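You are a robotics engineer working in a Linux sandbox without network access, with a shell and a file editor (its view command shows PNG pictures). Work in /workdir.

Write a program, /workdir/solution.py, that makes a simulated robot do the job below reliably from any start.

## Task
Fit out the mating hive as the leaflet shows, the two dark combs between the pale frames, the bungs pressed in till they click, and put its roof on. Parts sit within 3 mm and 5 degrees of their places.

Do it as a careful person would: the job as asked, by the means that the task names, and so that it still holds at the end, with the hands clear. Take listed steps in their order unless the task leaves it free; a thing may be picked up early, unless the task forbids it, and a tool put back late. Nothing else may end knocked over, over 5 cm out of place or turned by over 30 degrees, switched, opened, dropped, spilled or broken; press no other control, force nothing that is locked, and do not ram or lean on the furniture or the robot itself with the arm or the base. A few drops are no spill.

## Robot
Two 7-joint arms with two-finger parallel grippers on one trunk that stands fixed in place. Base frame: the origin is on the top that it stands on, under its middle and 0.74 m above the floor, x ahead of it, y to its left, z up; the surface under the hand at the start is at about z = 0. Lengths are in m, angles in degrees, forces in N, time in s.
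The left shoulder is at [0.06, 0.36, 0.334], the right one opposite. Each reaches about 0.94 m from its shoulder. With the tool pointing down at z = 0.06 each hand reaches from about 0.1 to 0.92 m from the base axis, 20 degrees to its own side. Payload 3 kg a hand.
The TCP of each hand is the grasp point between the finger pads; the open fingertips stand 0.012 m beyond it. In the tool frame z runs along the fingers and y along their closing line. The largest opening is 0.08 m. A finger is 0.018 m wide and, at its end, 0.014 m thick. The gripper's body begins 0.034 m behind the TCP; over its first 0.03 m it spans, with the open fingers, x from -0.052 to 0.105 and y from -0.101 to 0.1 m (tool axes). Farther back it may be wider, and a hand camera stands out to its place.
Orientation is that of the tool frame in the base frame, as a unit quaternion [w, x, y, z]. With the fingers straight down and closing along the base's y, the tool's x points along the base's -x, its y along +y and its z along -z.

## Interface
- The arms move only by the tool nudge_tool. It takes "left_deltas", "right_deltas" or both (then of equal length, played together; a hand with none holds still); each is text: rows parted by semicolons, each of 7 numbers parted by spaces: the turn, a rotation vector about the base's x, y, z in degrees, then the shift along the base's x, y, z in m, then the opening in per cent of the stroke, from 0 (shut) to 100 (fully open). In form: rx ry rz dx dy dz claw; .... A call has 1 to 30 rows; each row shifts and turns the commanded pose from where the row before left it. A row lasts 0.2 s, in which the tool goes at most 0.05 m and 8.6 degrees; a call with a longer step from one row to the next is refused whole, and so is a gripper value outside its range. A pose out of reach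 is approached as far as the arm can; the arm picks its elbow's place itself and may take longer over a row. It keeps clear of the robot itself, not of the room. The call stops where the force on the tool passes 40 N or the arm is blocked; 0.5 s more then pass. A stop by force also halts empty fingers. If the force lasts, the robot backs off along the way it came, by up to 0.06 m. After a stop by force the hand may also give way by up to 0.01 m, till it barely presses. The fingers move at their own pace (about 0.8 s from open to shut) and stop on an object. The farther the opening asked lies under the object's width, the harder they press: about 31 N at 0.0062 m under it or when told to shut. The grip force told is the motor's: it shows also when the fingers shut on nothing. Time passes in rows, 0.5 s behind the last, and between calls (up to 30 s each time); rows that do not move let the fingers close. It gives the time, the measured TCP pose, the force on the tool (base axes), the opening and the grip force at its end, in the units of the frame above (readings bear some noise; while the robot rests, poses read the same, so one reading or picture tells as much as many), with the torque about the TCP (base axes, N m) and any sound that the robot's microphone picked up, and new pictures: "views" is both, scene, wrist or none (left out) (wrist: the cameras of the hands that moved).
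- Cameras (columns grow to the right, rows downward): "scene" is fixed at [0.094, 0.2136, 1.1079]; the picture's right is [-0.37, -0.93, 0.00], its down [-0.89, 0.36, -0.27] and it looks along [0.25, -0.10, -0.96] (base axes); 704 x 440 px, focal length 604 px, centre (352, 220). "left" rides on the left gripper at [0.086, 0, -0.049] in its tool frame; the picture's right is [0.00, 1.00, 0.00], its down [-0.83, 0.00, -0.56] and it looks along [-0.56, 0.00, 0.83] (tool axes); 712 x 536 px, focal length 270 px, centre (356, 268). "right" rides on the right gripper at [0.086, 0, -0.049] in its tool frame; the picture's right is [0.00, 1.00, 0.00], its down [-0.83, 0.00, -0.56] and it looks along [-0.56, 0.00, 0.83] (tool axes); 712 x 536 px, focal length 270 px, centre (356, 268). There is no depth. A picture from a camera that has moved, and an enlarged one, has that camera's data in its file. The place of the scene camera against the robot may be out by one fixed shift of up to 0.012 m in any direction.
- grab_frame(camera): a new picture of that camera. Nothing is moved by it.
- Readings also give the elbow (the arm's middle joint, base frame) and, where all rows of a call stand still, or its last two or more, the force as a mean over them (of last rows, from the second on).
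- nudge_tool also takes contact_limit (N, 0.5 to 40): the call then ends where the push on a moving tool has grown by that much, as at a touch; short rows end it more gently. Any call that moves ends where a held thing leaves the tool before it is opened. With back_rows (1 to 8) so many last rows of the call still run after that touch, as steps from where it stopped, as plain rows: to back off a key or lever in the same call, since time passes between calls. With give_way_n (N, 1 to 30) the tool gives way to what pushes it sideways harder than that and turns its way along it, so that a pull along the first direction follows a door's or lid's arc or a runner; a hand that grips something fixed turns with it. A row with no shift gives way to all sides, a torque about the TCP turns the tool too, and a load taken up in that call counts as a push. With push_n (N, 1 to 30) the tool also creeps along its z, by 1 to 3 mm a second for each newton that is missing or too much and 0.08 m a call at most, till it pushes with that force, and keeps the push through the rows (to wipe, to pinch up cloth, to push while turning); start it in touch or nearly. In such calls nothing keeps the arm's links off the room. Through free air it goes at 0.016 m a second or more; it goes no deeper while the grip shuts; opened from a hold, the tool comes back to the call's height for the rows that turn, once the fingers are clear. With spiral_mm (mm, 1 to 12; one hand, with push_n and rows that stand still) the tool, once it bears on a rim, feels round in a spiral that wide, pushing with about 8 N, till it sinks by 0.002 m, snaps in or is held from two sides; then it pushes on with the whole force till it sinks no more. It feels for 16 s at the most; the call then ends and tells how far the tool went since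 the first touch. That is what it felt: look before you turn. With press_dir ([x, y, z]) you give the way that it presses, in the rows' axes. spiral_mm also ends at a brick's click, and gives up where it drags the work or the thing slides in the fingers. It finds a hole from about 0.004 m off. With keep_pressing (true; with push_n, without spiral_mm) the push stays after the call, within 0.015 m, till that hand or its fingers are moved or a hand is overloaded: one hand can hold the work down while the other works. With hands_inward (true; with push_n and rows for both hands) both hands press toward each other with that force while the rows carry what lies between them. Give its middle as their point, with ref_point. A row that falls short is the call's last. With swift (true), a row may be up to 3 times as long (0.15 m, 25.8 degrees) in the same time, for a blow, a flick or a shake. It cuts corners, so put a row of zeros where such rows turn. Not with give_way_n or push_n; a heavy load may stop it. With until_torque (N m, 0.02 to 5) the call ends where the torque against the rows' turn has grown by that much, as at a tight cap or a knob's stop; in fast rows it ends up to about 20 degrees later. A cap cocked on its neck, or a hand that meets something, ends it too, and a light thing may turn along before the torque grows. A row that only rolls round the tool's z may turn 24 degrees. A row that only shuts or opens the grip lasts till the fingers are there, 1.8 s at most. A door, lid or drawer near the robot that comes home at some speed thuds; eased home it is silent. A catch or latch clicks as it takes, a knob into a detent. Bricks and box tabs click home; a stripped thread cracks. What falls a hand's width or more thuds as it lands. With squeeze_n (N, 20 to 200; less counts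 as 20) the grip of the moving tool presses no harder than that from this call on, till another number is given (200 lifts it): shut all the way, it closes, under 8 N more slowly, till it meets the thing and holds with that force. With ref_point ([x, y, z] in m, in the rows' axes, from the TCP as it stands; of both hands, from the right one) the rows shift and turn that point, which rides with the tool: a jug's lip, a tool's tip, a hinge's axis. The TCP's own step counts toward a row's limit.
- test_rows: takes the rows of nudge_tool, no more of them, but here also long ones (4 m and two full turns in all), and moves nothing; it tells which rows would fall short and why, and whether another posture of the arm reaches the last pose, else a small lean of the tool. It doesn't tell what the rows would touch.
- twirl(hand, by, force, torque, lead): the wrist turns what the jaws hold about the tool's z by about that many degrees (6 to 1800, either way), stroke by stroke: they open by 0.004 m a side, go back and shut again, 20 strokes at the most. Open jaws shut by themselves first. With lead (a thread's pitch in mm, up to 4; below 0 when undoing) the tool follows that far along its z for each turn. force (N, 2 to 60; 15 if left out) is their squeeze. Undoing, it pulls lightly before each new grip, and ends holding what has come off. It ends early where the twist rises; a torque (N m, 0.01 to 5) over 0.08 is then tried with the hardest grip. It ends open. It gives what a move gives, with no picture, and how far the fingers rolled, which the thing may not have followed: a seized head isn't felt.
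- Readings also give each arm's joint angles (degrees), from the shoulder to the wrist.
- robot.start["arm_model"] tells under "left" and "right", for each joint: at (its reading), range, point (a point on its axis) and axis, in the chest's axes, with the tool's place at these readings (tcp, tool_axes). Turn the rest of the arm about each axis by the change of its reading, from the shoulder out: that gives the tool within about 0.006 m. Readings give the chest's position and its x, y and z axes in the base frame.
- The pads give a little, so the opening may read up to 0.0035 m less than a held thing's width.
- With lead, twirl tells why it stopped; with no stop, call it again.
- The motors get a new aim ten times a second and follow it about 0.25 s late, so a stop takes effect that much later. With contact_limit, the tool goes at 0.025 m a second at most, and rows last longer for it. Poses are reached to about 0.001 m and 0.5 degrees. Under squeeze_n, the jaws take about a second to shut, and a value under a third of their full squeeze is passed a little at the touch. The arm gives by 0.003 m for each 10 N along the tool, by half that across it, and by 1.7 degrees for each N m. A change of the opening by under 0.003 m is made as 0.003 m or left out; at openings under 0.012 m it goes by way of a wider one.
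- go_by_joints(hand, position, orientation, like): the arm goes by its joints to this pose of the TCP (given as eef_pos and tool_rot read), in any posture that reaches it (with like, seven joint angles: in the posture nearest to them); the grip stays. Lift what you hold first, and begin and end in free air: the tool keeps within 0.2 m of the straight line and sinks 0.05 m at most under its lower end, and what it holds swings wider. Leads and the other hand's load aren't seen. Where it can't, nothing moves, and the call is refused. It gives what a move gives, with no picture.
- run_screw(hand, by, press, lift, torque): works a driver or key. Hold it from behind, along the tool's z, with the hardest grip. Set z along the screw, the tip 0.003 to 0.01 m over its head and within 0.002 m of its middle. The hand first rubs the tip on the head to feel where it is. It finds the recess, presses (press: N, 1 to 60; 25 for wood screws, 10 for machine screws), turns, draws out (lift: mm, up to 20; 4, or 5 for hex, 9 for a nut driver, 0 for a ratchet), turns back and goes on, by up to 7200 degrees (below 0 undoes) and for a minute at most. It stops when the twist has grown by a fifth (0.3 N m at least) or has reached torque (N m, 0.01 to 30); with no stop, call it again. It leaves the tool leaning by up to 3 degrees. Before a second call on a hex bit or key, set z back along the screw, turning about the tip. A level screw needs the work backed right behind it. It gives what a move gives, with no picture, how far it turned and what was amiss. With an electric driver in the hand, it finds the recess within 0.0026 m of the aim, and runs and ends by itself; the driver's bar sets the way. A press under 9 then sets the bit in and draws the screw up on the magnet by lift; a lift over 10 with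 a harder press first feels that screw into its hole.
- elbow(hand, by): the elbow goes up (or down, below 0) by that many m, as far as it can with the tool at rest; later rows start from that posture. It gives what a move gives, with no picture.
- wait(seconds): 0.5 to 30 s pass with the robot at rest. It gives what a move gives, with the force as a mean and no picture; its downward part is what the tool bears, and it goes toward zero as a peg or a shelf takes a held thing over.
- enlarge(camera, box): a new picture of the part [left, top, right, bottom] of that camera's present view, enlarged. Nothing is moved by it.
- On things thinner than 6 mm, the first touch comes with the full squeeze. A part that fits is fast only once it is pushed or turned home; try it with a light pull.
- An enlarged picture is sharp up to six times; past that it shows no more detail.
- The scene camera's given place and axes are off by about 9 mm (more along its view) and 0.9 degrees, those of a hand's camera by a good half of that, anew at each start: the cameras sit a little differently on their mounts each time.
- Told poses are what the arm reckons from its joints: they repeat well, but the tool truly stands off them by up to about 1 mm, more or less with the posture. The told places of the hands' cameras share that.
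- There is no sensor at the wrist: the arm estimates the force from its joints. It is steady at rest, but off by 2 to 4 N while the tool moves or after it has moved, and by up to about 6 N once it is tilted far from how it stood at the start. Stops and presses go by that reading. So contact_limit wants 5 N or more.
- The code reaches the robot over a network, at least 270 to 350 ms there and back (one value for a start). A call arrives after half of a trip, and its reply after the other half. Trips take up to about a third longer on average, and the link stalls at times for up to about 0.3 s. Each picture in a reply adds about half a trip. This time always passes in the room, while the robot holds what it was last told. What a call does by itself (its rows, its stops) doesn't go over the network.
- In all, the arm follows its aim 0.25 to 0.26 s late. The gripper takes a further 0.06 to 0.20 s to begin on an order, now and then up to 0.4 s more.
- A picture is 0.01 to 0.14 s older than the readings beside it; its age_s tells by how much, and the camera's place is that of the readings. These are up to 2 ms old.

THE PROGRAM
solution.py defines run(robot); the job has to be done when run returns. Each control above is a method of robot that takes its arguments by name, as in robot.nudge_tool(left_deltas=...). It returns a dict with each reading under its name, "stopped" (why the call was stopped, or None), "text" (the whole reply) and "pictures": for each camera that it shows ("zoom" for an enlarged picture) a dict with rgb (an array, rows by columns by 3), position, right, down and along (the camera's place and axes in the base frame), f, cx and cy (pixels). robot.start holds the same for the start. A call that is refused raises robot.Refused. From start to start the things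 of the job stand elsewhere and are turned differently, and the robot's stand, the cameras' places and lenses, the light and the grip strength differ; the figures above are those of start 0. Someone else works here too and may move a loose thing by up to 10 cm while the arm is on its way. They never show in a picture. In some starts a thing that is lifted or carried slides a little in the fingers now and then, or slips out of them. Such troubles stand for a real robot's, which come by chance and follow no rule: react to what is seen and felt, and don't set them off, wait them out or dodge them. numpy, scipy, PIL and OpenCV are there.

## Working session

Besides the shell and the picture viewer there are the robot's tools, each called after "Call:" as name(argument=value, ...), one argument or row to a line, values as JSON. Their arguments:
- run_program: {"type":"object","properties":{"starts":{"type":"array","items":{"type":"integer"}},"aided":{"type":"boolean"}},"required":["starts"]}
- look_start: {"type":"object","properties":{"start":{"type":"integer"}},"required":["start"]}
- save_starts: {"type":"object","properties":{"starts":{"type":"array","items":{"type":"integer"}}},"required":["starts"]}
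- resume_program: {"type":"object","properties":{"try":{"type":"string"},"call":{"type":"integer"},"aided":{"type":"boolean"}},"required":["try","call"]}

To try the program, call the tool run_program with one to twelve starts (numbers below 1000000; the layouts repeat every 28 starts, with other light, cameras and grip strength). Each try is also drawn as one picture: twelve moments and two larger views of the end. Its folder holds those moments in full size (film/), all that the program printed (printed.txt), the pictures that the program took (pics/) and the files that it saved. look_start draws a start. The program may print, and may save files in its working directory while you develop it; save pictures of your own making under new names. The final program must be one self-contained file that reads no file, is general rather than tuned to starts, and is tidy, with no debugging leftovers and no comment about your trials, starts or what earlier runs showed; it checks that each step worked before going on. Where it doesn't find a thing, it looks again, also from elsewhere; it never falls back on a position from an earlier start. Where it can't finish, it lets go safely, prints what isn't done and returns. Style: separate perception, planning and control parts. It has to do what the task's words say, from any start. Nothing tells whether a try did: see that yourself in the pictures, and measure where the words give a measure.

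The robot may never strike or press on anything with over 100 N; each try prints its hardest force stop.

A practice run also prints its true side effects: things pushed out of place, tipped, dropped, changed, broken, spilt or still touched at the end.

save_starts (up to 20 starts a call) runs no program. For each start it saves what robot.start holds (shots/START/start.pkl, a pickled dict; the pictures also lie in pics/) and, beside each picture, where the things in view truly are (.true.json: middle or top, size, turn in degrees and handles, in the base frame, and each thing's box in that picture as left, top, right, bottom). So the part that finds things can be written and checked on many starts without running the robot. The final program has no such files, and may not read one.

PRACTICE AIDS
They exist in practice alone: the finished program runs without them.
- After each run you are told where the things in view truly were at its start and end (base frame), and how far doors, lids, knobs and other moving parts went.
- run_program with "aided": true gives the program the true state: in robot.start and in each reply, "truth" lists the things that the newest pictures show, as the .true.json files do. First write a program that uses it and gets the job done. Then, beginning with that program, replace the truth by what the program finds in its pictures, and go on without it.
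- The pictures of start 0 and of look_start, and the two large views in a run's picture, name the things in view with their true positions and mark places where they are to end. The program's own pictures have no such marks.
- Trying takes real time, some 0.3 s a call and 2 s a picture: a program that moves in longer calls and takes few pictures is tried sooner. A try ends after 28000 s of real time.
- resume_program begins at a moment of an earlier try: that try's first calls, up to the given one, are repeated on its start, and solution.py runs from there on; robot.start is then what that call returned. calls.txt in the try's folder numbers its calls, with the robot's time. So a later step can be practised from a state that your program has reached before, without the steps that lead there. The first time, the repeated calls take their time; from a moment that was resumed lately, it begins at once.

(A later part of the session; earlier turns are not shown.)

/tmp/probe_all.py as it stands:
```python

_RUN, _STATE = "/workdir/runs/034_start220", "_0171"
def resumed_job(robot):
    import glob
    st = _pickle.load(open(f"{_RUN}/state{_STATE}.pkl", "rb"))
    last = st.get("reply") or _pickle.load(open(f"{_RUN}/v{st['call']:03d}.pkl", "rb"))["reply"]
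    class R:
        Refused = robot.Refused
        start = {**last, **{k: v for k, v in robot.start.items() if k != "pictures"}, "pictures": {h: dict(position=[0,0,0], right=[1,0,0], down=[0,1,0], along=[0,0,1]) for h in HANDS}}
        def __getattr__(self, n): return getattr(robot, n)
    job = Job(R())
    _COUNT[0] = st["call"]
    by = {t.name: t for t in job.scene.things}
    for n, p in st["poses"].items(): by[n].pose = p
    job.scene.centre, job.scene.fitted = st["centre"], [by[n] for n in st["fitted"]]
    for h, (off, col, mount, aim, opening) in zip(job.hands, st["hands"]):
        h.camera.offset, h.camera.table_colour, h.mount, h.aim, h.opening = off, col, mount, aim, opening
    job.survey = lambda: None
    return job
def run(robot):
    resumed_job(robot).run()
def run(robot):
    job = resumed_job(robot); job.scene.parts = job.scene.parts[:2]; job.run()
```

```bash
cd /workdir; for s in 224 225 231; do echo == $s; grep -n -B4 -A2 "passed its limit" runs/038_start$s/log.txt | cut -c1-230; done; echo; grep -v "^    fit" runs/038_start235/log.txt | sed -n '/==== gate/,$p' | head -70 | cut -c1-200
```

```text
== 224
474-#307 t=629.0 nudge l n=12 {'contact_limit': 8.0} p=[324.6  23.8 153.1] F=[0.1 0.7 0.8] M=[-0.07  0.03  0.04] w=32.0  
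475-#308 t=630.5 nudge l n=2 {'contact_limit': 8.0} p=[325.   23.4 150.7] F=[1.3 0.8 1. ] M=[-0.07  0.11  0.03] w=32.0 stopped in row 2 (left hand): TOUCH 
476-STEP press_home
477-#309 t=632.9 nudge l n=9 {'contact_limit': 24.0} p=[325.7  23.4 150.9] F=[1.4 0.1 2.2] M=[-0.04  0.14 -0.01] w=32.0 stopped in row 7 (left hand): TOUCH 
478:#310 t=636.0 nudge l n=12 {'contact_limit': 36.0} p=[325.6  23.3 149.1] F=[2.1 0.2 3.3] M=[-0.06  0.15 -0.02] w=32.0 stopped in row 11 (left hand): the force on the tool passed its limit at 42 N (the readings are from after th
479-#311 t=637.6 nudge l n=1  p=[325.6  23.3 149. ] F=[2.  0.  1.6] M=[ 0.02  0.19 -0.01] w=37.0  
480-#312 t=639.3 nudge l n=3  p=[325.7  23.4 172.4] F=[ 1.6  0.5 -1. ] M=[ 0.03  0.2  -0.01] w=37.0  
== 225
507-#321 t=665.1 nudge l n=12 {'contact_limit': 8.0} p=[325.9 274.2 153.1] F=[0.3 0.4 0.3] M=[ 0.02 -0.02  0.06] w=32.0  
508-#322 t=666.5 nudge l n=2 {'contact_limit': 8.0} p=[326.2 274.  151.5] F=[1.7 0.2 0.7] M=[0.06 0.16 0.03] w=32.0 stopped in row 2 (left hand): TOUCH 
509-STEP press_home
510-#323 t=668.5 nudge l n=9 {'contact_limit': 24.0} p=[326.6 273.8 151.5] F=[ 0.  -0.6  2.7] M=[ 0.08 -0.01 -0.06] w=32.0 stopped in row 6 (left hand): TOUCH 
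511:#324 t=671.2 nudge l n=12 {'contact_limit': 36.0} p=[326.5 274.  150.1] F=[0.7 0.2 2.3] M=[ 0.03 -0.01  0.01] w=32.0 stopped in row 9 (left hand): the force on the tool passed its limit at 42 N (the readings are from after the
512-#325 t=672.8 nudge l n=1  p=[326.5 274.  150.1] F=[1.4 0.5 0.5] M=[0.02 0.05 0.01] w=36.7  
513-#326 t=674.3 nudge l n=3  p=[326.  274.  173.8] F=[ 0.8 -0.4  0.7] M=[ 0.2   0.13 -0.07] w=36.7  
== 231
398-    fit CROWN s=3 sup=0.94 n=194 d=[-0.03  0.08  0.1 ] r=[ 0.01 -0.07 -0.05] -> [ 110.  -536.8    2.3] [ 0.05 -0.09 99.24]
399-#248 t=558.0 nudge r n=1  p=[ 197.7 -566.    68. ] F=[4.7 3.1 0.6] M=[-0.29  0.3   0.35] w=0.0  
400-#249 t=561.0 nudge r n=10 {'contact_limit': 6.0} p=[ 199.7 -565.6   28.4] F=[3.6 3.8 1.5] M=[-0.28  0.23  0.42] w=0.0  
401-#250 t=564.3 nudge r n=18 {'contact_limit': 5.0} p=[ 199.8 -565.8   22.7] F=[3.8 3.  0.8] M=[-0.17  0.26  0.26] w=0.0 stopped in row 13 (right hand): TOUCH 
402:#251 t=566.2 nudge r n=30 {'contact_limit': 22.0} p=[ 200.2 -566.    22.8] F=[4.5 3.4 3.3] M=[-0.15  0.39  0.37] w=4.0 stopped in row 4 (right hand): the force on the tool passed its limit at 40 N (the readings are from after 
403-#252 t=567.8 nudge r n=3  p=[ 199.8 -565.8   42.8] F=[ 3.   4.7 -0.2] M=[-0.33  0.26  0.37] w=0.0  
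404-#253 t=569.1 nudge r n=2  p=[ 200.4 -565.7   93.3] F=[ 4.5  1.1 -0.3] M=[-0.01  0.4   0.1 ] w=0.0  

==== gate (after call 22)
PLAN slide gate left cost 4.8 d=[-29.7  144.32 119.96] r=[0. 0. 0.] 19.2s
STEP slide
#23 t=70.9 nudge l n=1  p=[380.2 553.2 414.3] F=[ 0.1 -0.2  0.3] M=[-0.07 -0.07  0.  ] w=60.0  
#24 t=73.6 go_by r n=1  p=[ 379.9 -360.5  414. ] F=[-0.7  1.4 -0.1] M=[-0.28 -0.05  0.13] w=80.0  
#25 t=75.5 go_by l n=1  p=[268.8 490.4 153.8] F=[ 1.2 -0.3 -0.3] M=[0.03 0.22 0.06] w=60.0  
#26 t=75.5 grab_frame left
#27 t=78.7 nudge l n=3  p=[269.4 490.1  79.5] F=[-0.8 -0.6 -1.8] M=[-0.04 -0.06  0.24] w=60.0  
#28 t=78.7 grab_frame left
#29 t=81.0 nudge l n=1  p=[269.4 490.   79.7] F=[-0.9 -0.5 -1.9] M=[-0.05 -0.07  0.24] w=0.0  
#30 t=83.8 nudge l n=10 {'contact_limit': 6.0} p=[269.5 489.6  39.9] F=[ 0.8 -1.9  1.3] M=[0.27 0.03 0.19] w=0.0  
#31 t=86.8 nudge l n=18 {'contact_limit': 5.0} p=[270.4 490.1  34.1] F=[ 1.4 -1.3  0.7] M=[0.16 0.18 0.21] w=0.0 stopped in row 11 (left hand): TOUCH 
#32 t=93.7 nudge l n=30 {'contact_limit': 22.0} p=[295.3 584.7  33.9] F=[ 1.  -2.9  6. ] M=[0.28 0.17 0.1 ] w=0.0  
#33 t=99.3 nudge l n=24 {'contact_limit': 22.0} p=[317.3 672.3  34.8] F=[-0.4 -2.4 -1.9] M=[ 0.12  0.   -0.08] w=0.0  
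#34 t=100.7 nudge l n=3  p=[317.9 672.3  55.3] F=[-1.5 -1.  -1.7] M=[ 0.07 -0.01  0.11] w=0.0  
#35 t=101.9 nudge l n=2  p=[317.5 672.1 105. ] F=[ 0.3 -1.8  0.7] M=[ 0.23 -0.13 -0.04] w=0.0  
#36 t=103.5 nudge l n=4  p=[317.8 672.6 135.2] F=[-1.2 -2.8 -0.3] M=[ 0.23 -0.15  0.15] w=0.0  
#37 t=104.5 nudge l n=1  p=[317.4 671.9 154.3] F=[-0.1 -1.5  1.5] M=[ 0.07 -0.11 -0.01] w=0.0  
#38 t=106.2 nudge l n=1  p=[317.5 672.  154. ] F=[-0.1 -1.5  1.6] M=[ 0.07 -0.11 -0.01] w=79.5  
#39 t=106.2 grab_frame left
PLAN fit gate left cost 3.2 tilt -15  (0, 0, 50) w60 MEET 3.2s
STEP take
#40 t=111.0 nudge l n=1  p=[317.5 672.  154.1] F=[-0.1 -1.4  1.5] M=[ 0.07 -0.1  -0.01] w=79.5  
#41 t=113.7 go_by l n=1  p=[318.5 673.1 269.8] F=[-1.4 -1.3  0.6] M=[ 0.17 -0.21  0.01] w=79.5  
#42 t=113.7 grab_frame left
#43 t=117.4 nudge l n=7  p=[318.3 673.2  61.1] F=[-1.  -0.4 -0.2] M=[-0.09 -0.07  0.05] w=79.5  
#44 t=117.4 grab_frame left
#45 t=121.2 nudge l n=12 {'contact_limit': 6.0} p=[317.3 672.7  16.3] F=[-1.4 -2.1  2.3] M=[ 0.11 -0.2   0.17] w=79.5  
#46 t=123.2 nudge l n=1  p=[317.2 672.6  16.4] F=[-1.5 -2.3  3. ] M=[ 0.07 -0.27  0.17] w=59.4  
#47 t=124.8 nudge l n=4  p=[316.9 672.2  46. ] F=[ 0.3 -0.4 -0.9] M=[ 0.02 -0.01 -0.11] w=59.4  
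#48 t=125.9 nudge l n=1  p=[317.2 672.1  61.1] F=[-1.2 -1.7 -0.9] M=[-0.06 -0.08 -0.11] w=59.4  
#49 t=128.1 nudge l n=7  p=[316.4 672.7 270.1] F=[ 0.6 -0.8 -0.9] M=[-0.05  0.16  0.02] w=59.4  
STEP hand_over
#50 t=129.5 nudge r n=1  p=[ 380.2 -360.3  414.2] F=[-0.2  0.9 -0.9] M=[-0.16  0.01  0.11] w=40.0  
#51 t=132.9 go_by l n=1  p=[587.6 629.3 320.7] F=[-0.4 -1.8 -0.8] M=[ 0.08 -0.05 -0.12] w=59.4  
#52 t=138.1 go_by l n=1  p=[569.5   2.2 320.4] F=[-1.3 -3.1 -1.8] M=[ 0.22 -0.22  0.2 ] w=59.4  
#53 t=138.1 grab_frame left
#54 t=141.8 go_by r n=1  p=[570.6 -79.3 419.1] F=[-1.7 -2.4 -1.5] M=[ 0.16 -0.23 -0.06] w=40.0  
#55 t=143.0 nudge r n=1  p=[568.2 -67.2 404.2] F=[-1.1 -1.3 -1.7] M=[ 0.28 -0.07  0.15] w=40.0  
#56 t=143.0 grab_frame right
#57 t=144.9 nudge r n=2  p=[568.8 -49.5 378.1] F=[-1.4 -1.  -0.8] M=[ 0.19 -0.03  0.08] w=40.0  
#58 t=144.9 grab_frame right
#59 t=148.0 nudge r n=8 {'contact_limit': 6.0} p=[569.2 -30.8 357.8] F=[-2.  -2.7 -1.7] M=[ 0.24 -0.2   0.  ] w=40.0  
#60 t=149.5 nudge r n=1  p=[569.2 -30.9 357.8] F=[-1.7 -2.1 -1.5] M=[ 0.12 -0.22 -0.07] w=17.4  
#61 t=150.7 nudge l n=1  p=[569.3   2.3 321.1] F=[-1.3 -2.6 -0.9] M=[ 0.15 -0.26  0.15] w=80.0  
#62 t=153.1 nudge l n=4  p=[569.9  20.3 344.7] F=[-2.1 -1.6 -0.9] M=[ 0.14 -0.21  0.17] w=80.0  
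#63 t=154.4 nudge l n=2  p=[569.7  51.  384. ] F=[-1.6 -2.2 -0.2] M=[ 0.05 -0.21  0.  ] w=80.0  
STEP insert
#64 t=157.6 go_by l n=1  p=[380.  553.5 414.2] F=[ 2.1 -0.9  0.8] M=[0.18 0.31 0.  ] w=80.0  
#65 t=161.2 go_by r n=1  p=[ 380.2 -360.5  413.6] F=[ 0.3 -0.6 -2.6] M=[0.01 0.09 0.06] w=17.3  
#66 t=163.2 go_by r n=1  p=[ 379.6 -286.2  378.4] F=[-1.6  0.3 -1. ] M=[-0.11 -0.11 -0.05] w=0.0 stopped (right hand): the held thing left the tool ['heard: thud', 'LIKE [ 96. -37. -23. 164. -36.  53.
#67 t=164.6 nudge r n=1  p=[ 379.6 -286.6  378.6] F=[-1.4  0.5 -0.9] M=[-0.12 -0.09 -0.05] w=40.0  ['heard: thud, thud, thud, thud']
PRINT gate: the gate slipped out of the right hand
STEP look_round
#68 t=166.3 go_by r n=1  p=[ 368.7 -285.9  383.5] F=[-0.5  1.2 -1.3] M=[-0.01  0.02  0.08] w=40.0  
#69 t=166.3 grab_frame right
#70 t=168.4 go_by r n=1  p=[ 309.  -270.6  354.6] F=[-0.1  0.2 -0.4] M=[0.07 0.11 0.12] w=40.0  
#71 t=168.4 grab_frame right
#72 t=171.3 go_by r n=1  p=[ 360.4 -213.4  354.8] F=[-1.6 -1.4 -1. ] M=[ 0.1  -0.22  0.01] w=40.0  
#73 t=171.3 grab_frame right
#74 t=176.8 go_by r n=1  p=[ 393.6 -361.9  354.4] F=[ 0.7  1.  -1.1] M=[-0.15  0.15  0.02] w=40.0  
#75 t=176.8 grab_frame right
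  best GATE sup=0.00 col=0.00 n=0 [0. 0. 0.] [0. 0. 0.] 0.4s
  free GATE none 4.5s
#76 t=190.5 go_by r n=1  p=[ 380.  -360.3  413.5] F=[-0.6 -0.8 -1.4] M=[ 0.11 -0.15 -0.12] w=40.0  
#77 t=193.0 go_by l n=1  p=[428.3 304.1 359.5] F=[-0.4 -0.8  1.9] M=[ 0.02 -0.03  0.23] w=80.0  
#78 t=193.0 grab_frame left
  best GATE sup=0.61 col=0.51 n=410 [747.3 -47.8   1.4] [  0.08 -75.91   2.06] 2.9s
  free GATE none 6.2s
#79 t=206.0 go_by l n=1  p=[380.1 553.3 414.1] F=[ 1.  -1.2 -0.1] M=[ 0.18  0.2  -0.15] w=80.0  
```

View /workdir/runs/038_start235/film.png

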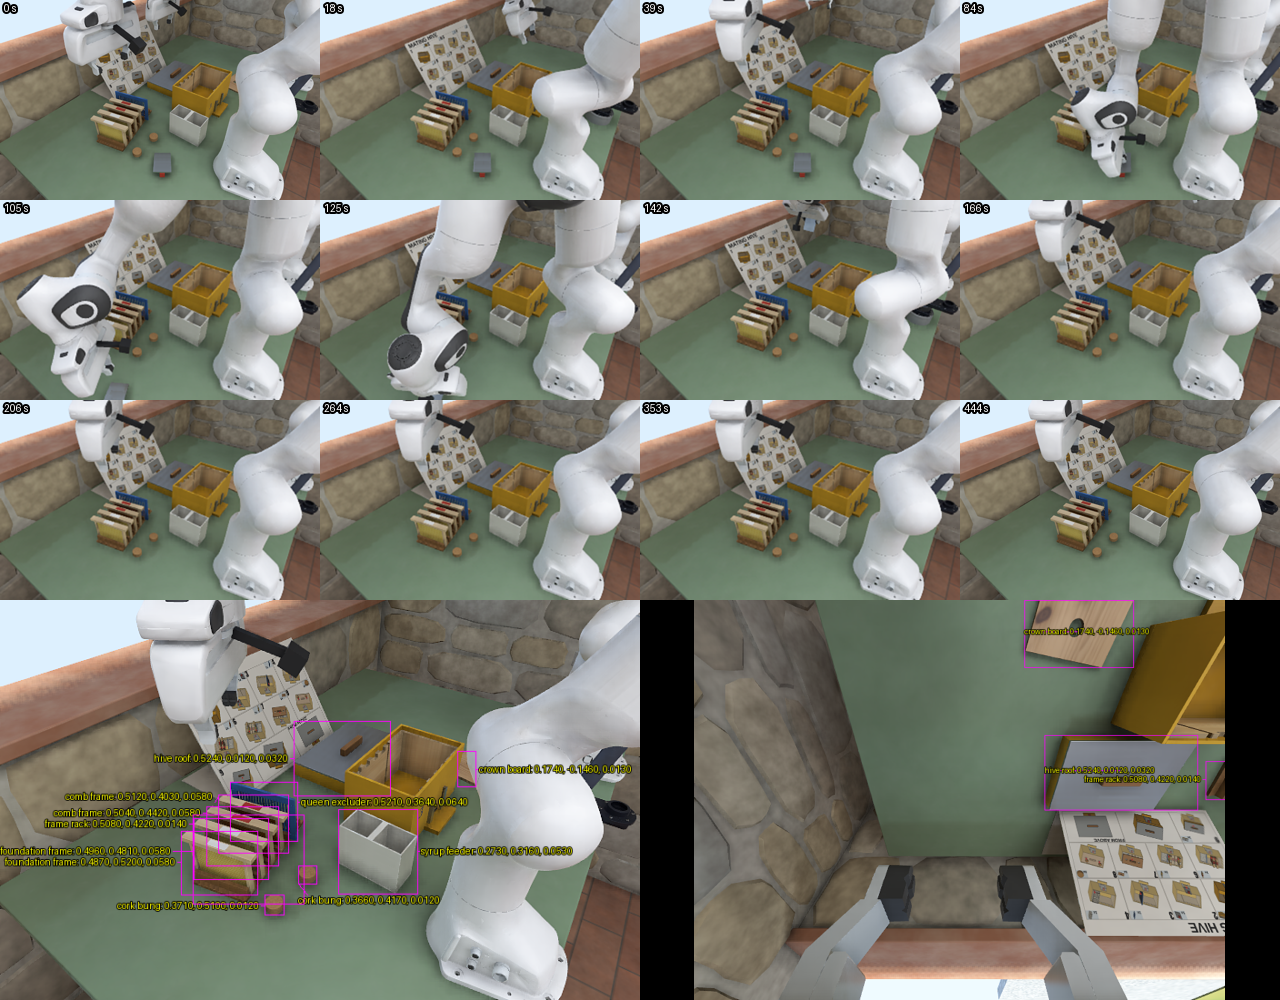

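```bash
cd /workdir; grep -v "^    fit" runs/038_start235/log.txt | sed -n '/^#79 /,$p' | grep -v "go_by\|grab_frame" | cut -c1-200; echo; grep -v "^    fit" runs/038_start228/log.txt | sed -n '/==== excluder/,$p' | grep -v "grab_frame" | cut -c1-150 | head -60
```

```text
  best GATE sup=0.00 col=0.00 n=0 [0. 0. 0.] [0. 0. 0.] 3.8s
  free GATE none 7.9s
  best GATE sup=0.52 col=0.50 n=253 [774.9 -48.    1.7] [  0.11 -75.91   1.94] 4.5s
  free GATE none 10.2s
  best GATE sup=0.52 col=0.50 n=253 [774.9 -48.    1.7] [  0.11 -75.91   1.94] 4.7s
  free GATE none 9.7s
  best GATE sup=0.59 col=0.57 n=636 [743.9 -47.8   1.5] [  0.07 -75.92   2.21] 5.6s
  free GATE none 12.3s
  best GATE sup=0.56 col=0.52 n=781 [745.  -51.    1.8] [  0.03 -75.93  -1.24] 6.1s
  free GATE sup=0.76 col=0.62 n=356 [771.3 -48.1   6.7] [-84.19  82.61  95.86] mid [721.27 -48.15   7.4 ] 12.6s
LIES gate #93 mid [721. -48.   7.] up [-0.99 -0.13  0.01]
PRINT gate: there is no way to take the gate to its seat
STEP look_round
  best GATE sup=0.57 col=0.52 n=392 [744.1 -49.5   1.9] [  0.06 -75.92   1.61] 4.2s
  free GATE none 5.0s
  best GATE sup=0.00 col=0.00 n=0 [0. 0. 0.] [0. 0. 0.] 3.2s
  free GATE none 6.8s
  best GATE sup=0.00 col=0.00 n=0 [0. 0. 0.] [0. 0. 0.] 3.8s
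  free GATE sup=0.69 col=0.50 n=238 [686.1 -51.9  17.6] [ -38.52  -87.92 -142.3 ] mid [736.1  -52.64  18.97] 8.1s
LIES gate #107 mid [736. -53.  21.] up [ 1.   -0.02  0.03]
PRINT gate: there is no way to take the gate to its seat
STEP look_round
  best GATE sup=0.70 col=0.50 n=369 [746.9 -48.6   1.9] [  0.07 -75.92   3.3 ] 4.9s
  free GATE none 5.2s
PRINT gate: there is no way to take the gate to its seat
PRINT Stopped: Trouble('the gate could not be fitted')
STEP stand_clear
PRINT Not done: gate, excluder, feeder, first comb, second comb, first pale frame, second pale frame, crown board, first bung, second bung, roof.

==== excluder (after call 80)
PLAN fit excluder left cost 1.2 tilt 0  (0, 0, 102) w6  3.5s
STEP take
#81 t=189.5 nudge l n=1  p=[220.6 -99.8 184. ] F=[-1.2 -2.3  0.9] M=[ 0.08 -0.02 -0.05] w=19.6  
#82 t=192.4 go_by l n=1  p=[453.  111.1 270.5] F=[-2.4 -0.1  0.4] M=[-0.07 -0.24  0.07] w=19.6  
#84 t=195.9 nudge l n=4  p=[450.7 110.5 157.4] F=[-2.3  1.5  1.3] M=[-0.27 -0.08  0.08] w=19.6  
#86 t=199.9 nudge l n=12 {'contact_limit': 6.0} p=[452.1 110.5 111.8] F=[-1.6 -0.6  2.2] M=[-0.07 -0.11  0.12] w=19.6  
#87 t=201.3 nudge l n=1  p=[452.1 110.4 111.9] F=[-1.5 -0.6  2.4] M=[-0.08 -0.11  0.12] w=6.0  
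#88 t=203.0 nudge l n=4  p=[452.6 111.3 141.9] F=[-2.9 -0.4 -1.5] M=[-0.06 -0.33  0.01] w=6.0  
#89 t=204.0 nudge l n=1  p=[452.1 111.4 156.9] F=[-1.9  1.  -1.3] M=[-0.17 -0.05  0.08] w=6.0  
#90 t=205.8 nudge l n=4  p=[452.1 111.5 269.4] F=[-0.9 -1.  -0.4] M=[0.07 0.   0.08] w=6.0  
STEP insert
#91 t=209.1 go_by l n=1  p=[488.2 -97.6 340.8] F=[-1.5  0.9  0. ] M=[-0.24 -0.04  0.08] w=0.0 stopped (left hand): the held thing left the tool ['hear
#92 t=210.3 nudge l n=1  p=[489.1 -96.4 340.4] F=[-2.8  0.3  0.4] M=[-0.22 -0.29  0.02] w=20.1  
PRINT excluder: the excluder slipped out of the left hand
STEP look_round
#93 t=213.2 go_by l n=1  p=[379.5 359.5 414.3] F=[-1.2 -0.3 -0.8] M=[ 0.   -0.19 -0.03] w=20.1  
#94 t=216.1 go_by r n=1  p=[472.8 -98.7 383.3] F=[-0.4  0.  -0.2] M=[ 0.07  0.12 -0.24] w=80.1  
#96 t=219.1 go_by r n=1  p=[ 445.3 -122.8  289.8] F=[-1.  -0.6 -0.1] M=[ 0.07 -0.24 -0.01] w=80.1  
#98 t=222.7 go_by r n=1  p=[458.5 -56.8 289.6] F=[ 0.2 -0.9 -0.5] M=[ 0.12 -0.08 -0.24] w=80.1  ['LIKE [ 41.  -5.  -7. 131.  14.  55.  79.] GOT [ 37. 
#100 t=228.0 go_by r n=1  p=[ 510.1 -141.8  289.8] F=[-0.6 -1.7 -1. ] M=[0.09 0.02 0.02] w=80.1  ['LIKE [ 22.  -5.   7. 131. -14.  55. -79.] GOT [ 26.
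  best EXCLUDER sup=0.00 col=0.00 n=0 [0. 0. 0.] [0. 0. 0.] 1.7s
  free EXCLUDER sup=0.95 col=0.67 n=672 [ 421.9 -190.8    2.9] [-89.24  -0.26 -90.15] mid [ 477.92 -190.92    3.65] 5.7s
LIES excluder #101 mid [ 478. -191.    4.] up [ 0.   -1.    0.01]
PLAN slide excluder left cost 1.7 d=[-53.17   0.46  52.89] r=[0. 0. 0.] 15.0s
STEP slide
#102 t=259.5 nudge l n=1  p=[379.8 359.7 414.2] F=[-2.2 -0.9  0.6] M=[ 0.06 -0.26  0.06] w=60.0  
#103 t=262.4 go_by r n=1  p=[ 379.5 -549.8  414.2] F=[-2.   0.9 -1.2] M=[ 0.09 -0.25 -0.16] w=80.1  
#104 t=266.5 go_by l n=1  p=[ 477.9 -151.7  138.8] F=[-2.7  0.6  1.2] M=[-0.2  -0.21  0.11] w=60.0  
#106 t=269.8 nudge l n=3  p=[ 478.1 -151.3   63.7] F=[-0.9  1.1  0.7] M=[-0.24 -0.1   0.15] w=60.0  
#108 t=272.3 nudge l n=1  p=[ 477.9 -151.1   63.7] F=[-1.2  1.6  1.1] M=[-0.31 -0.15  0.15] w=0.0  
#109 t=275.1 nudge l n=10 {'contact_limit': 6.0} p=[ 477.5 -153.    25.1] F=[-1.   1.5 -1. ] M=[-0.28 -0.03  0.01] w=0.0  
#110 t=278.9 nudge l n=30 {'contact_limit': 5.0} p=[ 477.9 -152.2   18.3] F=[-1.9  1.7  2. ] M=[-0.33 -0.19  0.12] w=0.0 stopped in row 14 (left hand)
#111 t=281.9 nudge l n=10 {'contact_limit': 22.0} p=[ 489.2 -141.3   19.1] F=[-2.1  0.5 -0.3] M=[-0.12 -0.23  0.04] w=0.0  
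#112 t=284.1 nudge l n=30 {'contact_limit': 5.0} p=[ 489.4 -141.6   18.4] F=[-0.7  1.7  1.9] M=[-0.25 -0.03  0.1 ] w=0.0 stopped in row 7 (left hand):
#113 t=286.9 nudge l n=10 {'contact_limit': 22.0} p=[ 499.9 -130.3   19.4] F=[-2.2  1.3  1.4] M=[-0.25 -0.22  0.1 ] w=0.0  
#114 t=289.2 nudge l n=30 {'contact_limit': 5.0} p=[ 500.3 -130.7   18.3] F=[-1.9 -0.6  0.4] M=[-0.18 -0.09  0.12] w=0.0 stopped in row 7 (left hand):
#115 t=292.0 nudge l n=10 {'contact_limit': 22.0} p=[ 511.1 -119.4   19.3] F=[-3.1  0.4  0.1] M=[-0.24 -0.35  0.04] w=0.0  
#116 t=294.0 nudge l n=30 {'contact_limit': 5.0} p=[ 511.3 -119.6   18.5] F=[-1.8  0.5  0.6] M=[-0.22 -0.16  0.14] w=0.0 stopped in row 6 (left hand):
#117 t=296.9 nudge l n=10 {'contact_limit': 22.0} p=[ 522.2 -107.6   19.1] F=[-1.8 -0.2 -0.4] M=[-0.12 -0.22  0.09] w=0.0  
#118 t=298.9 nudge l n=30 {'contact_limit': 5.0} p=[ 522.3 -108.2   18.5] F=[-1.9  0.9  0.8] M=[-0.14 -0.19  0.12] w=0.0 stopped in row 6 (left hand):
#119 t=301.5 nudge l n=9 {'contact_limit': 22.0} p=[530.7 -99.6  19.3] F=[-2.1  1.4  0.2] M=[-0.3  -0.25  0.09] w=0.0  
#120 t=303.0 nudge l n=3  p=[530.6 -99.6  39.1] F=[-1.8  1.6 -1.1] M=[-0.23 -0.2   0.08] w=0.0  
#121 t=304.3 nudge l n=2  p=[530.7 -99.2  89.3] F=[-0.2  1.   0.5] M=[-0.2   0.07  0.1 ] w=0.0  
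#122 t=305.9 nudge l n=4  p=[530.6 -98.9 119.1] F=[-0.6  0.5 -1. ] M=[-0.21  0.01  0.01] w=0.0  
#123 t=306.9 nudge l n=1  p=[530.8 -99.5 139.4] F=[-1.9  1.   0.8] M=[-0.16 -0.1  -0.05] w=0.0  
#124 t=308.7 nudge l n=1  p=[530.8 -99.6 139.1] F=[-1.9  1.   0.8] M=[-0.15 -0.1  -0.06] w=80.1  
LIES excluder #125 mid [ 529. -138.    4.] up [ 0.   -1.    0.01]
PRINT excluder: there is no way to take the excluder to its seat
STEP look_round
#126 t=343.3 go_by l n=1  p=[379.6 360.5 414.5] F=[ 0.1 -1.2  0.1] M=[ 0.03 -0.01  0.08] w=80.1  
#127 t=346.3 go_by r n=1  p=[ 518.6 -149.6  383.4] F=[-0.8 -1.6  1.1] M=[ 0.28 -0.05 -0.07] w=80.1  
#129 t=349.4 go_by r n=1  p=[ 480.7 -196.5  354.4] F=[-0.1 -2.2  0. ] M=[ 0.25  0.01 -0.16] w=80.1  
#131 t=353.6 go_by r n=1  p=[504.3 -94.7 289.5] F=[-0.1 -0.9  0.8] M=[ 0.1  -0.12 -0.02] w=80.1  ['LIKE [ 43.  -2. -15. 128.  14.  56.  79.] GOT [ 28.
#133 t=359.0 go_by r n=1  p=[ 546.6 -186.1  289.8] F=[-1.9 -1.9  0.1] M=[ 0.23 -0.13  0.05] w=80.1  ['LIKE [  8.  -2.  15. 128. -14.  56. -79.] GOT [ 
  best EXCLUDER sup=0.00 col=0.00 n=0 [0. 0. 0.] [0. 0. 0.] 1.6s
  free EXCLUDER sup=1.00 col=0.69 n=658 [ 586.3 -138.4    3.2] [ 89.75  -0.37 -91.  ] mid [ 530.29 -137.39    3.47] 6.4s
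LIES excluder #134 mid [ 530. -137.    4.] up [0.01 1.   0.  ]
PRINT excluder: there is no way to take the excluder to its seat
STEP look_round
```

View /workdir/runs/038_start228/film.png

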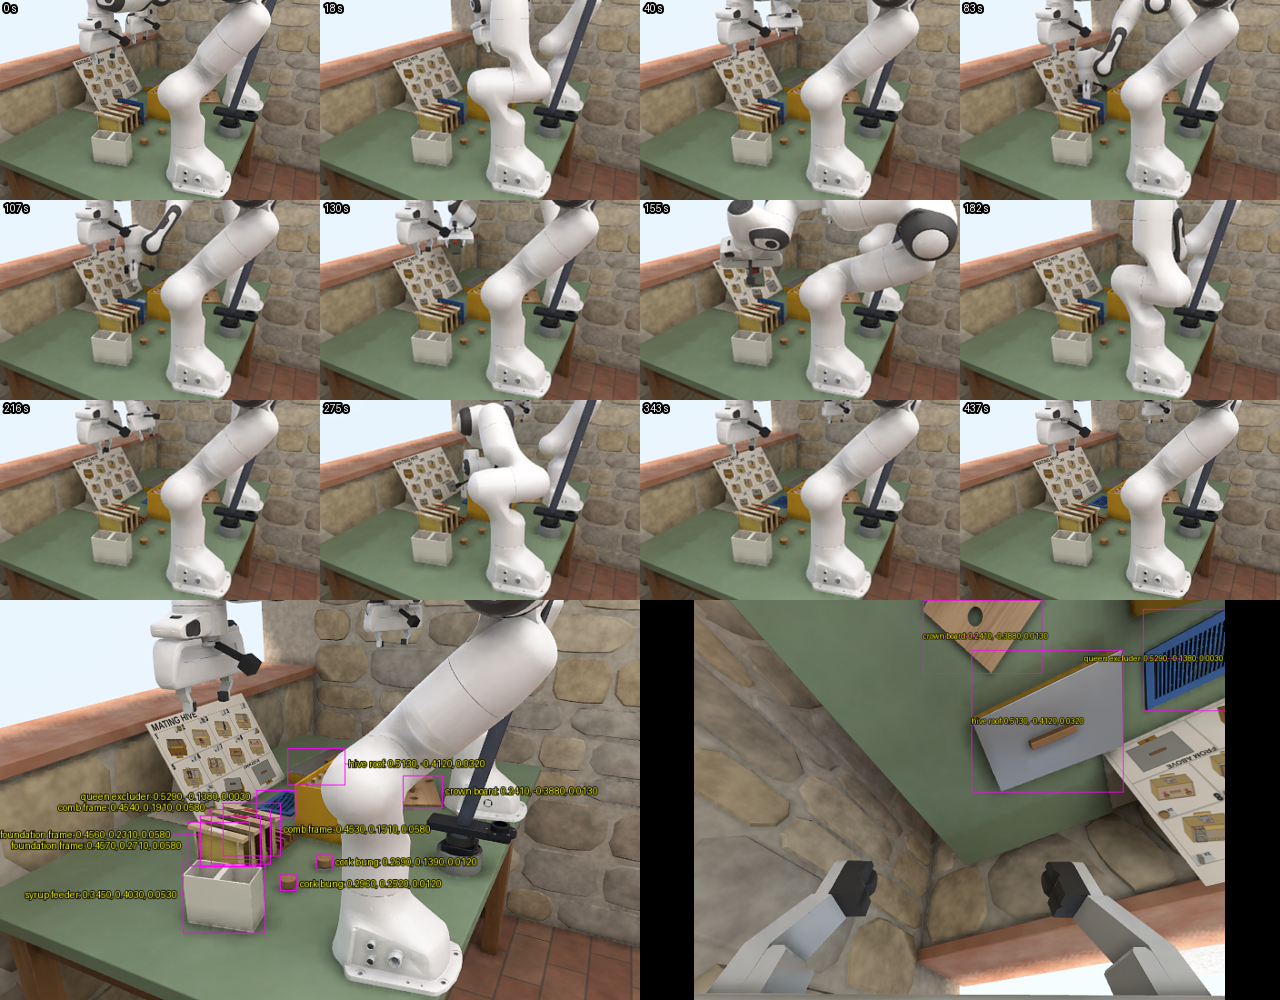

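```bash
cd /workdir; cat dev/resume.sh; cat dev/resume*.py 2>/dev/null | head -60; ls runs/038_start228/state*; cat dev/case.py; cat dev/flat.py
```

```text
#!/bin/sh
# usage: resume.sh RUN NN [extra.py] -> solution.py that goes on from state NN of a run; prints the call to resume from
cd /workdir
cat > /tmp/probe_resume.py <<EOP

_RUN, _STATE = "/workdir/runs/$1", "$2"
def resumed_job(robot):
    import glob
    st = _pickle.load(open(f"{_RUN}/state{_STATE}.pkl", "rb"))
    last = st.get("reply") or _pickle.load(open(f"{_RUN}/v{st['call']:03d}.pkl", "rb"))["reply"]
    class R:
        Refused = robot.Refused
        start = {**last, **{k: v for k, v in robot.start.items() if k != "pictures"}, "pictures": {h: dict(position=[0,0,0], right=[1,0,0], down=[0,1,0], along=[0,0,1]) for h in HANDS}}
        def __getattr__(self, n): return getattr(robot, n)
    job = Job(R())
    _COUNT[0] = st["call"]
    by = {t.name: t for t in job.scene.things}
    for n, p in st["poses"].items(): by[n].pose = p
    job.scene.centre, job.scene.fitted = st["centre"], [by[n] for n in st["fitted"]]
    for h, (off, col, mount, aim, opening) in zip(job.hands, st["hands"]):
        h.camera.offset, h.camera.table_colour, h.mount, h.aim, h.opening = off, col, mount, aim, opening
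    job.survey = lambda: None
    return job
def run(robot):
    resumed_job(robot).run()
EOP
cat /tmp/probe_resume.py $3 > /tmp/probe_all.py
sh dev/mk.sh /tmp/probe_all.py
python3 -c "import pickle;print('call',pickle.load(open('runs/$1/state$2.pkl','rb'))['call'])"
runs/038_start228/state00.pkl
runs/038_start228/state01.pkl
runs/038_start228/state_0022.pkl
runs/038_start228/state_0037.pkl
runs/038_start228/state_0080.pkl
runs/038_start228/state_0101.pkl
runs/038_start228/state_0125.pkl
runs/038_start228/state_0134.pkl
runs/038_start228/state_0142.pkl
# case.py RUN/START:call ... -> plan from a saved state
from fake import *
import glob
def case(a):
    r,n=a.split(':'); d=glob.glob(f'/workdir/runs/{r.split("/")[0]}_start{r.split("/")[1]}')[0]
    st=pickle.load(open(f'{d}/state_{int(n):04d}.pkl','rb')); sc=Scene(); by={t.name:t for t in sc.things}
    for k,p in st['poses'].items(): by[k].pose=p
    for k,p in st['seats'].items():
        if k in by: by[k].seat=p
    sc.centre,sc.fitted=st['centre'],[by[k] for k in st['fitted']]
    j=make_job(sc)
    for h,held in zip(j.hands,st['held']):
        h.q=np.array(st['reply'][h.name+'_joint angles']); h.aim=h.tool
        if held:
            h.load=by[held[0]]; h.grasp=Grasp(h.load.holds[min(held[1],len(h.load.holds)-1)],held[2],0); h.w=h.grasp.hold.width*MM
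    return j,by[st['part']]
def show(T): return f"{(T[:3,3]*1000).round()} up {T[2,:3].round(2)}"
def tell(thing,p):
    if isinstance(p,Slide): return f"slide {thing.name} {p.hand.name} cost {p.cost:.1f} by {((apply(p.motion,thing.middle)-thing.middle)*1000).round()} turn {rotation_between(np.eye(4),p.motion)[2]:.0f}"
    if not isinstance(p,Transfer): return f"{type(p).__name__} {thing.name} {p.hand.name} cost {p.cost:.1f}"
    return f"{'fit' if p.final else 'relay'} {thing.name} {p.hand.name} cost {p.cost:.1f} {p.grasp.hold.point} w{p.grasp.hold.width} {'MEET' if p.meeting else ''} {'' if p.final else show(p.target)}"
def one_case(a):
    j,part=case(a); t0=time.time()
    try: r=tell(*j.planner.next_move(part))
    except Trouble as e: r='NOWAY'
    return f"{a} {part.name}: {r} {time.time()-t0:.0f}s"
if __name__=='__main__':
    from multiprocessing import Pool
    for r in Pool(2).imap(one_case,sys.argv[1:]): print(r,flush=True)
# flat.py SEED [layouts] : excluder laid flat near its way from rack to hive; follow the planner's moves
from case import *
def one(a):
    s,seed=a; rng=np.random.default_rng(seed*100+s); sc=full_scene(s); sc.centre=sc.centre*[1,1,0]
    if sc.leaflet.pose is None: sc.leaflet.pose=shift(*sc.centre)@shift(.313,0,0)@turn("y",33)
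    sc.count_fitted(sc.gate); part=sc.excluder; a0,b0=part.middle,sc.hive.pose[:3,3]
    for _ in range(3000):
        p=a0+rng.uniform(0,.8)*(b0-a0)+rng.normal(0,.08,3)
        part.pose=shift(p[0],p[1],.003)@turn('z',rng.uniform(0,360))@turn('x',90)@shift(z=-.056)
        if part.boxes.clearance(sc.obstacles([part],False))>.002: break
    j=make_job(sc); out=[]; t0=time.time(); start=(part.middle*1000).round()
    for _ in range(6):
        try: thing,p=j.planner.next_move(part)
        except Trouble: out.append('NOWAY'); break
        if isinstance(p,Slide):
            thing.pose=p.motions[-1]@thing.pose; out.append('dock' if len(p.motions)>1 else 'draw')
            if len(p.motions)>1: 
                w=min((w for w in sc.walls()),key=lambda w:part.boxes.distance((w[1]@shift(y=np.clip((inverse(w[1])@shift(*part.middle))[1,3],-w[2],w[2])))[None,:3,3])[0])
                thing.pose=shift(*.002*w[1][:3,0])@thing.pose
        elif isinstance(p,Tipping): b=p.berth; sc.set_pose(part,b.hinge(90)@inverse(b.edge)@part.pose); out.append(f'tip:{b.wall.name}{b.depth*1000:.0f}')
        elif p.final: out.append('OK'); break
        else: thing.pose=p.target; out.append('relay:'+thing.name)
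    if out[-1]!='OK':
        pickle.dump(dict(poses={t.name:t.pose for t in sc.things},centre=sc.centre,fitted=['gate'],part='excluder',seats={},held=[None,None],reply={h.name+'_joint angles':h.joints for h in j.hands}),open(f'/workdir/runs/999_start0/state_{seed*100+s:04d}.pkl','wb'))
    return f"{s} {start[:2]} {' '.join(out)} {time.time()-t0:.0f}s"
if __name__=='__main__':
    from multiprocessing import Pool
    os.makedirs('/workdir/runs/999_start0',exist_ok=True)
    for r in Pool(2).imap(one,[(s,int(sys.argv[1])) for s in list(map(int,sys.argv[2:])) or range(28)]): print(r,flush=True)
```

```bash
cd /workdir; ls; ls src dev; wc -l src/*.py
```

```text
__pycache__
dev
pics
runs
shots
solution.py
src
src_026
src_028
src_031
src_033
src_034
src_037
src_038
start0
dev:
a.jpg
a.png
b.jpg
build.sh
c2left.npy
cal.py
cal1.py
cal2.py
case.py
col.pkl
col.py
data.py
det.py
det2.py
draw.py
dv.py
ed.py
ev.sh
fake.py
fall.py
falls.pkl
falls.py
fcases.py
flat.py
fs.py
ftest.py
gset.py
gtest.py
hook.py
inject.py
lg.sh
lib0.py
m0.jpg
m1.jpg
m2.jpg
m2.py
m3.py
meas.py
mem.py
mk.sh
mont.py
notch.py
ov.py
ovs.py
plan.py
pm.py
py
resume.sh
room.py
selfc.py
sol.py
st.py
sum.sh
sv.py
t1.py
t2.py
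tab.py
tipprobe.py
top.py
vf.py
why.py

src:
a_geometry.py
b_things.py
c_vision.py
d_detect.py
e_arm.py
f_planner.py
g_control.py
h_job.py
   218 src/a_geometry.py
   492 src/b_things.py
   317 src/c_vision.py
   318 src/d_detect.py
   110 src/e_arm.py
   658 src/f_planner.py
   181 src/g_control.py
   439 src/h_job.py
  2733 total
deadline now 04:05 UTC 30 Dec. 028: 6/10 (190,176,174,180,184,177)
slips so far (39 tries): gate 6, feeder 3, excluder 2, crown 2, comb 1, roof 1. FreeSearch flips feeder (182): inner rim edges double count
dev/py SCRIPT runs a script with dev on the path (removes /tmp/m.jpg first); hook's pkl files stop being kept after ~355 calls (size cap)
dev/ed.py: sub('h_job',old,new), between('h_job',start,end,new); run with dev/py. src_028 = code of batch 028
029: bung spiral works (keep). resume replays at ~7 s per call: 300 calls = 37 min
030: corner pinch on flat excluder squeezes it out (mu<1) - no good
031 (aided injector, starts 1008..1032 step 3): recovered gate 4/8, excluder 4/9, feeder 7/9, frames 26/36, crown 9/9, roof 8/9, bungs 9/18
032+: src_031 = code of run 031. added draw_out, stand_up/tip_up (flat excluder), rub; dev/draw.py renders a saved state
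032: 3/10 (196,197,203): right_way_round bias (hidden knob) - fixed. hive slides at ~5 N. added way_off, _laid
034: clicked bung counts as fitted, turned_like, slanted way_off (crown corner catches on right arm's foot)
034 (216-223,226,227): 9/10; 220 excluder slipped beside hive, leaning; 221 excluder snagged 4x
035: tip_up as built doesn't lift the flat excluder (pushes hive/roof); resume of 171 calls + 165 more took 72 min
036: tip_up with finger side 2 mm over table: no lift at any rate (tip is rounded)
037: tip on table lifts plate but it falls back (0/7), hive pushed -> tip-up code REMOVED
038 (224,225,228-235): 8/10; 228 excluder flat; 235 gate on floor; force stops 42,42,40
```

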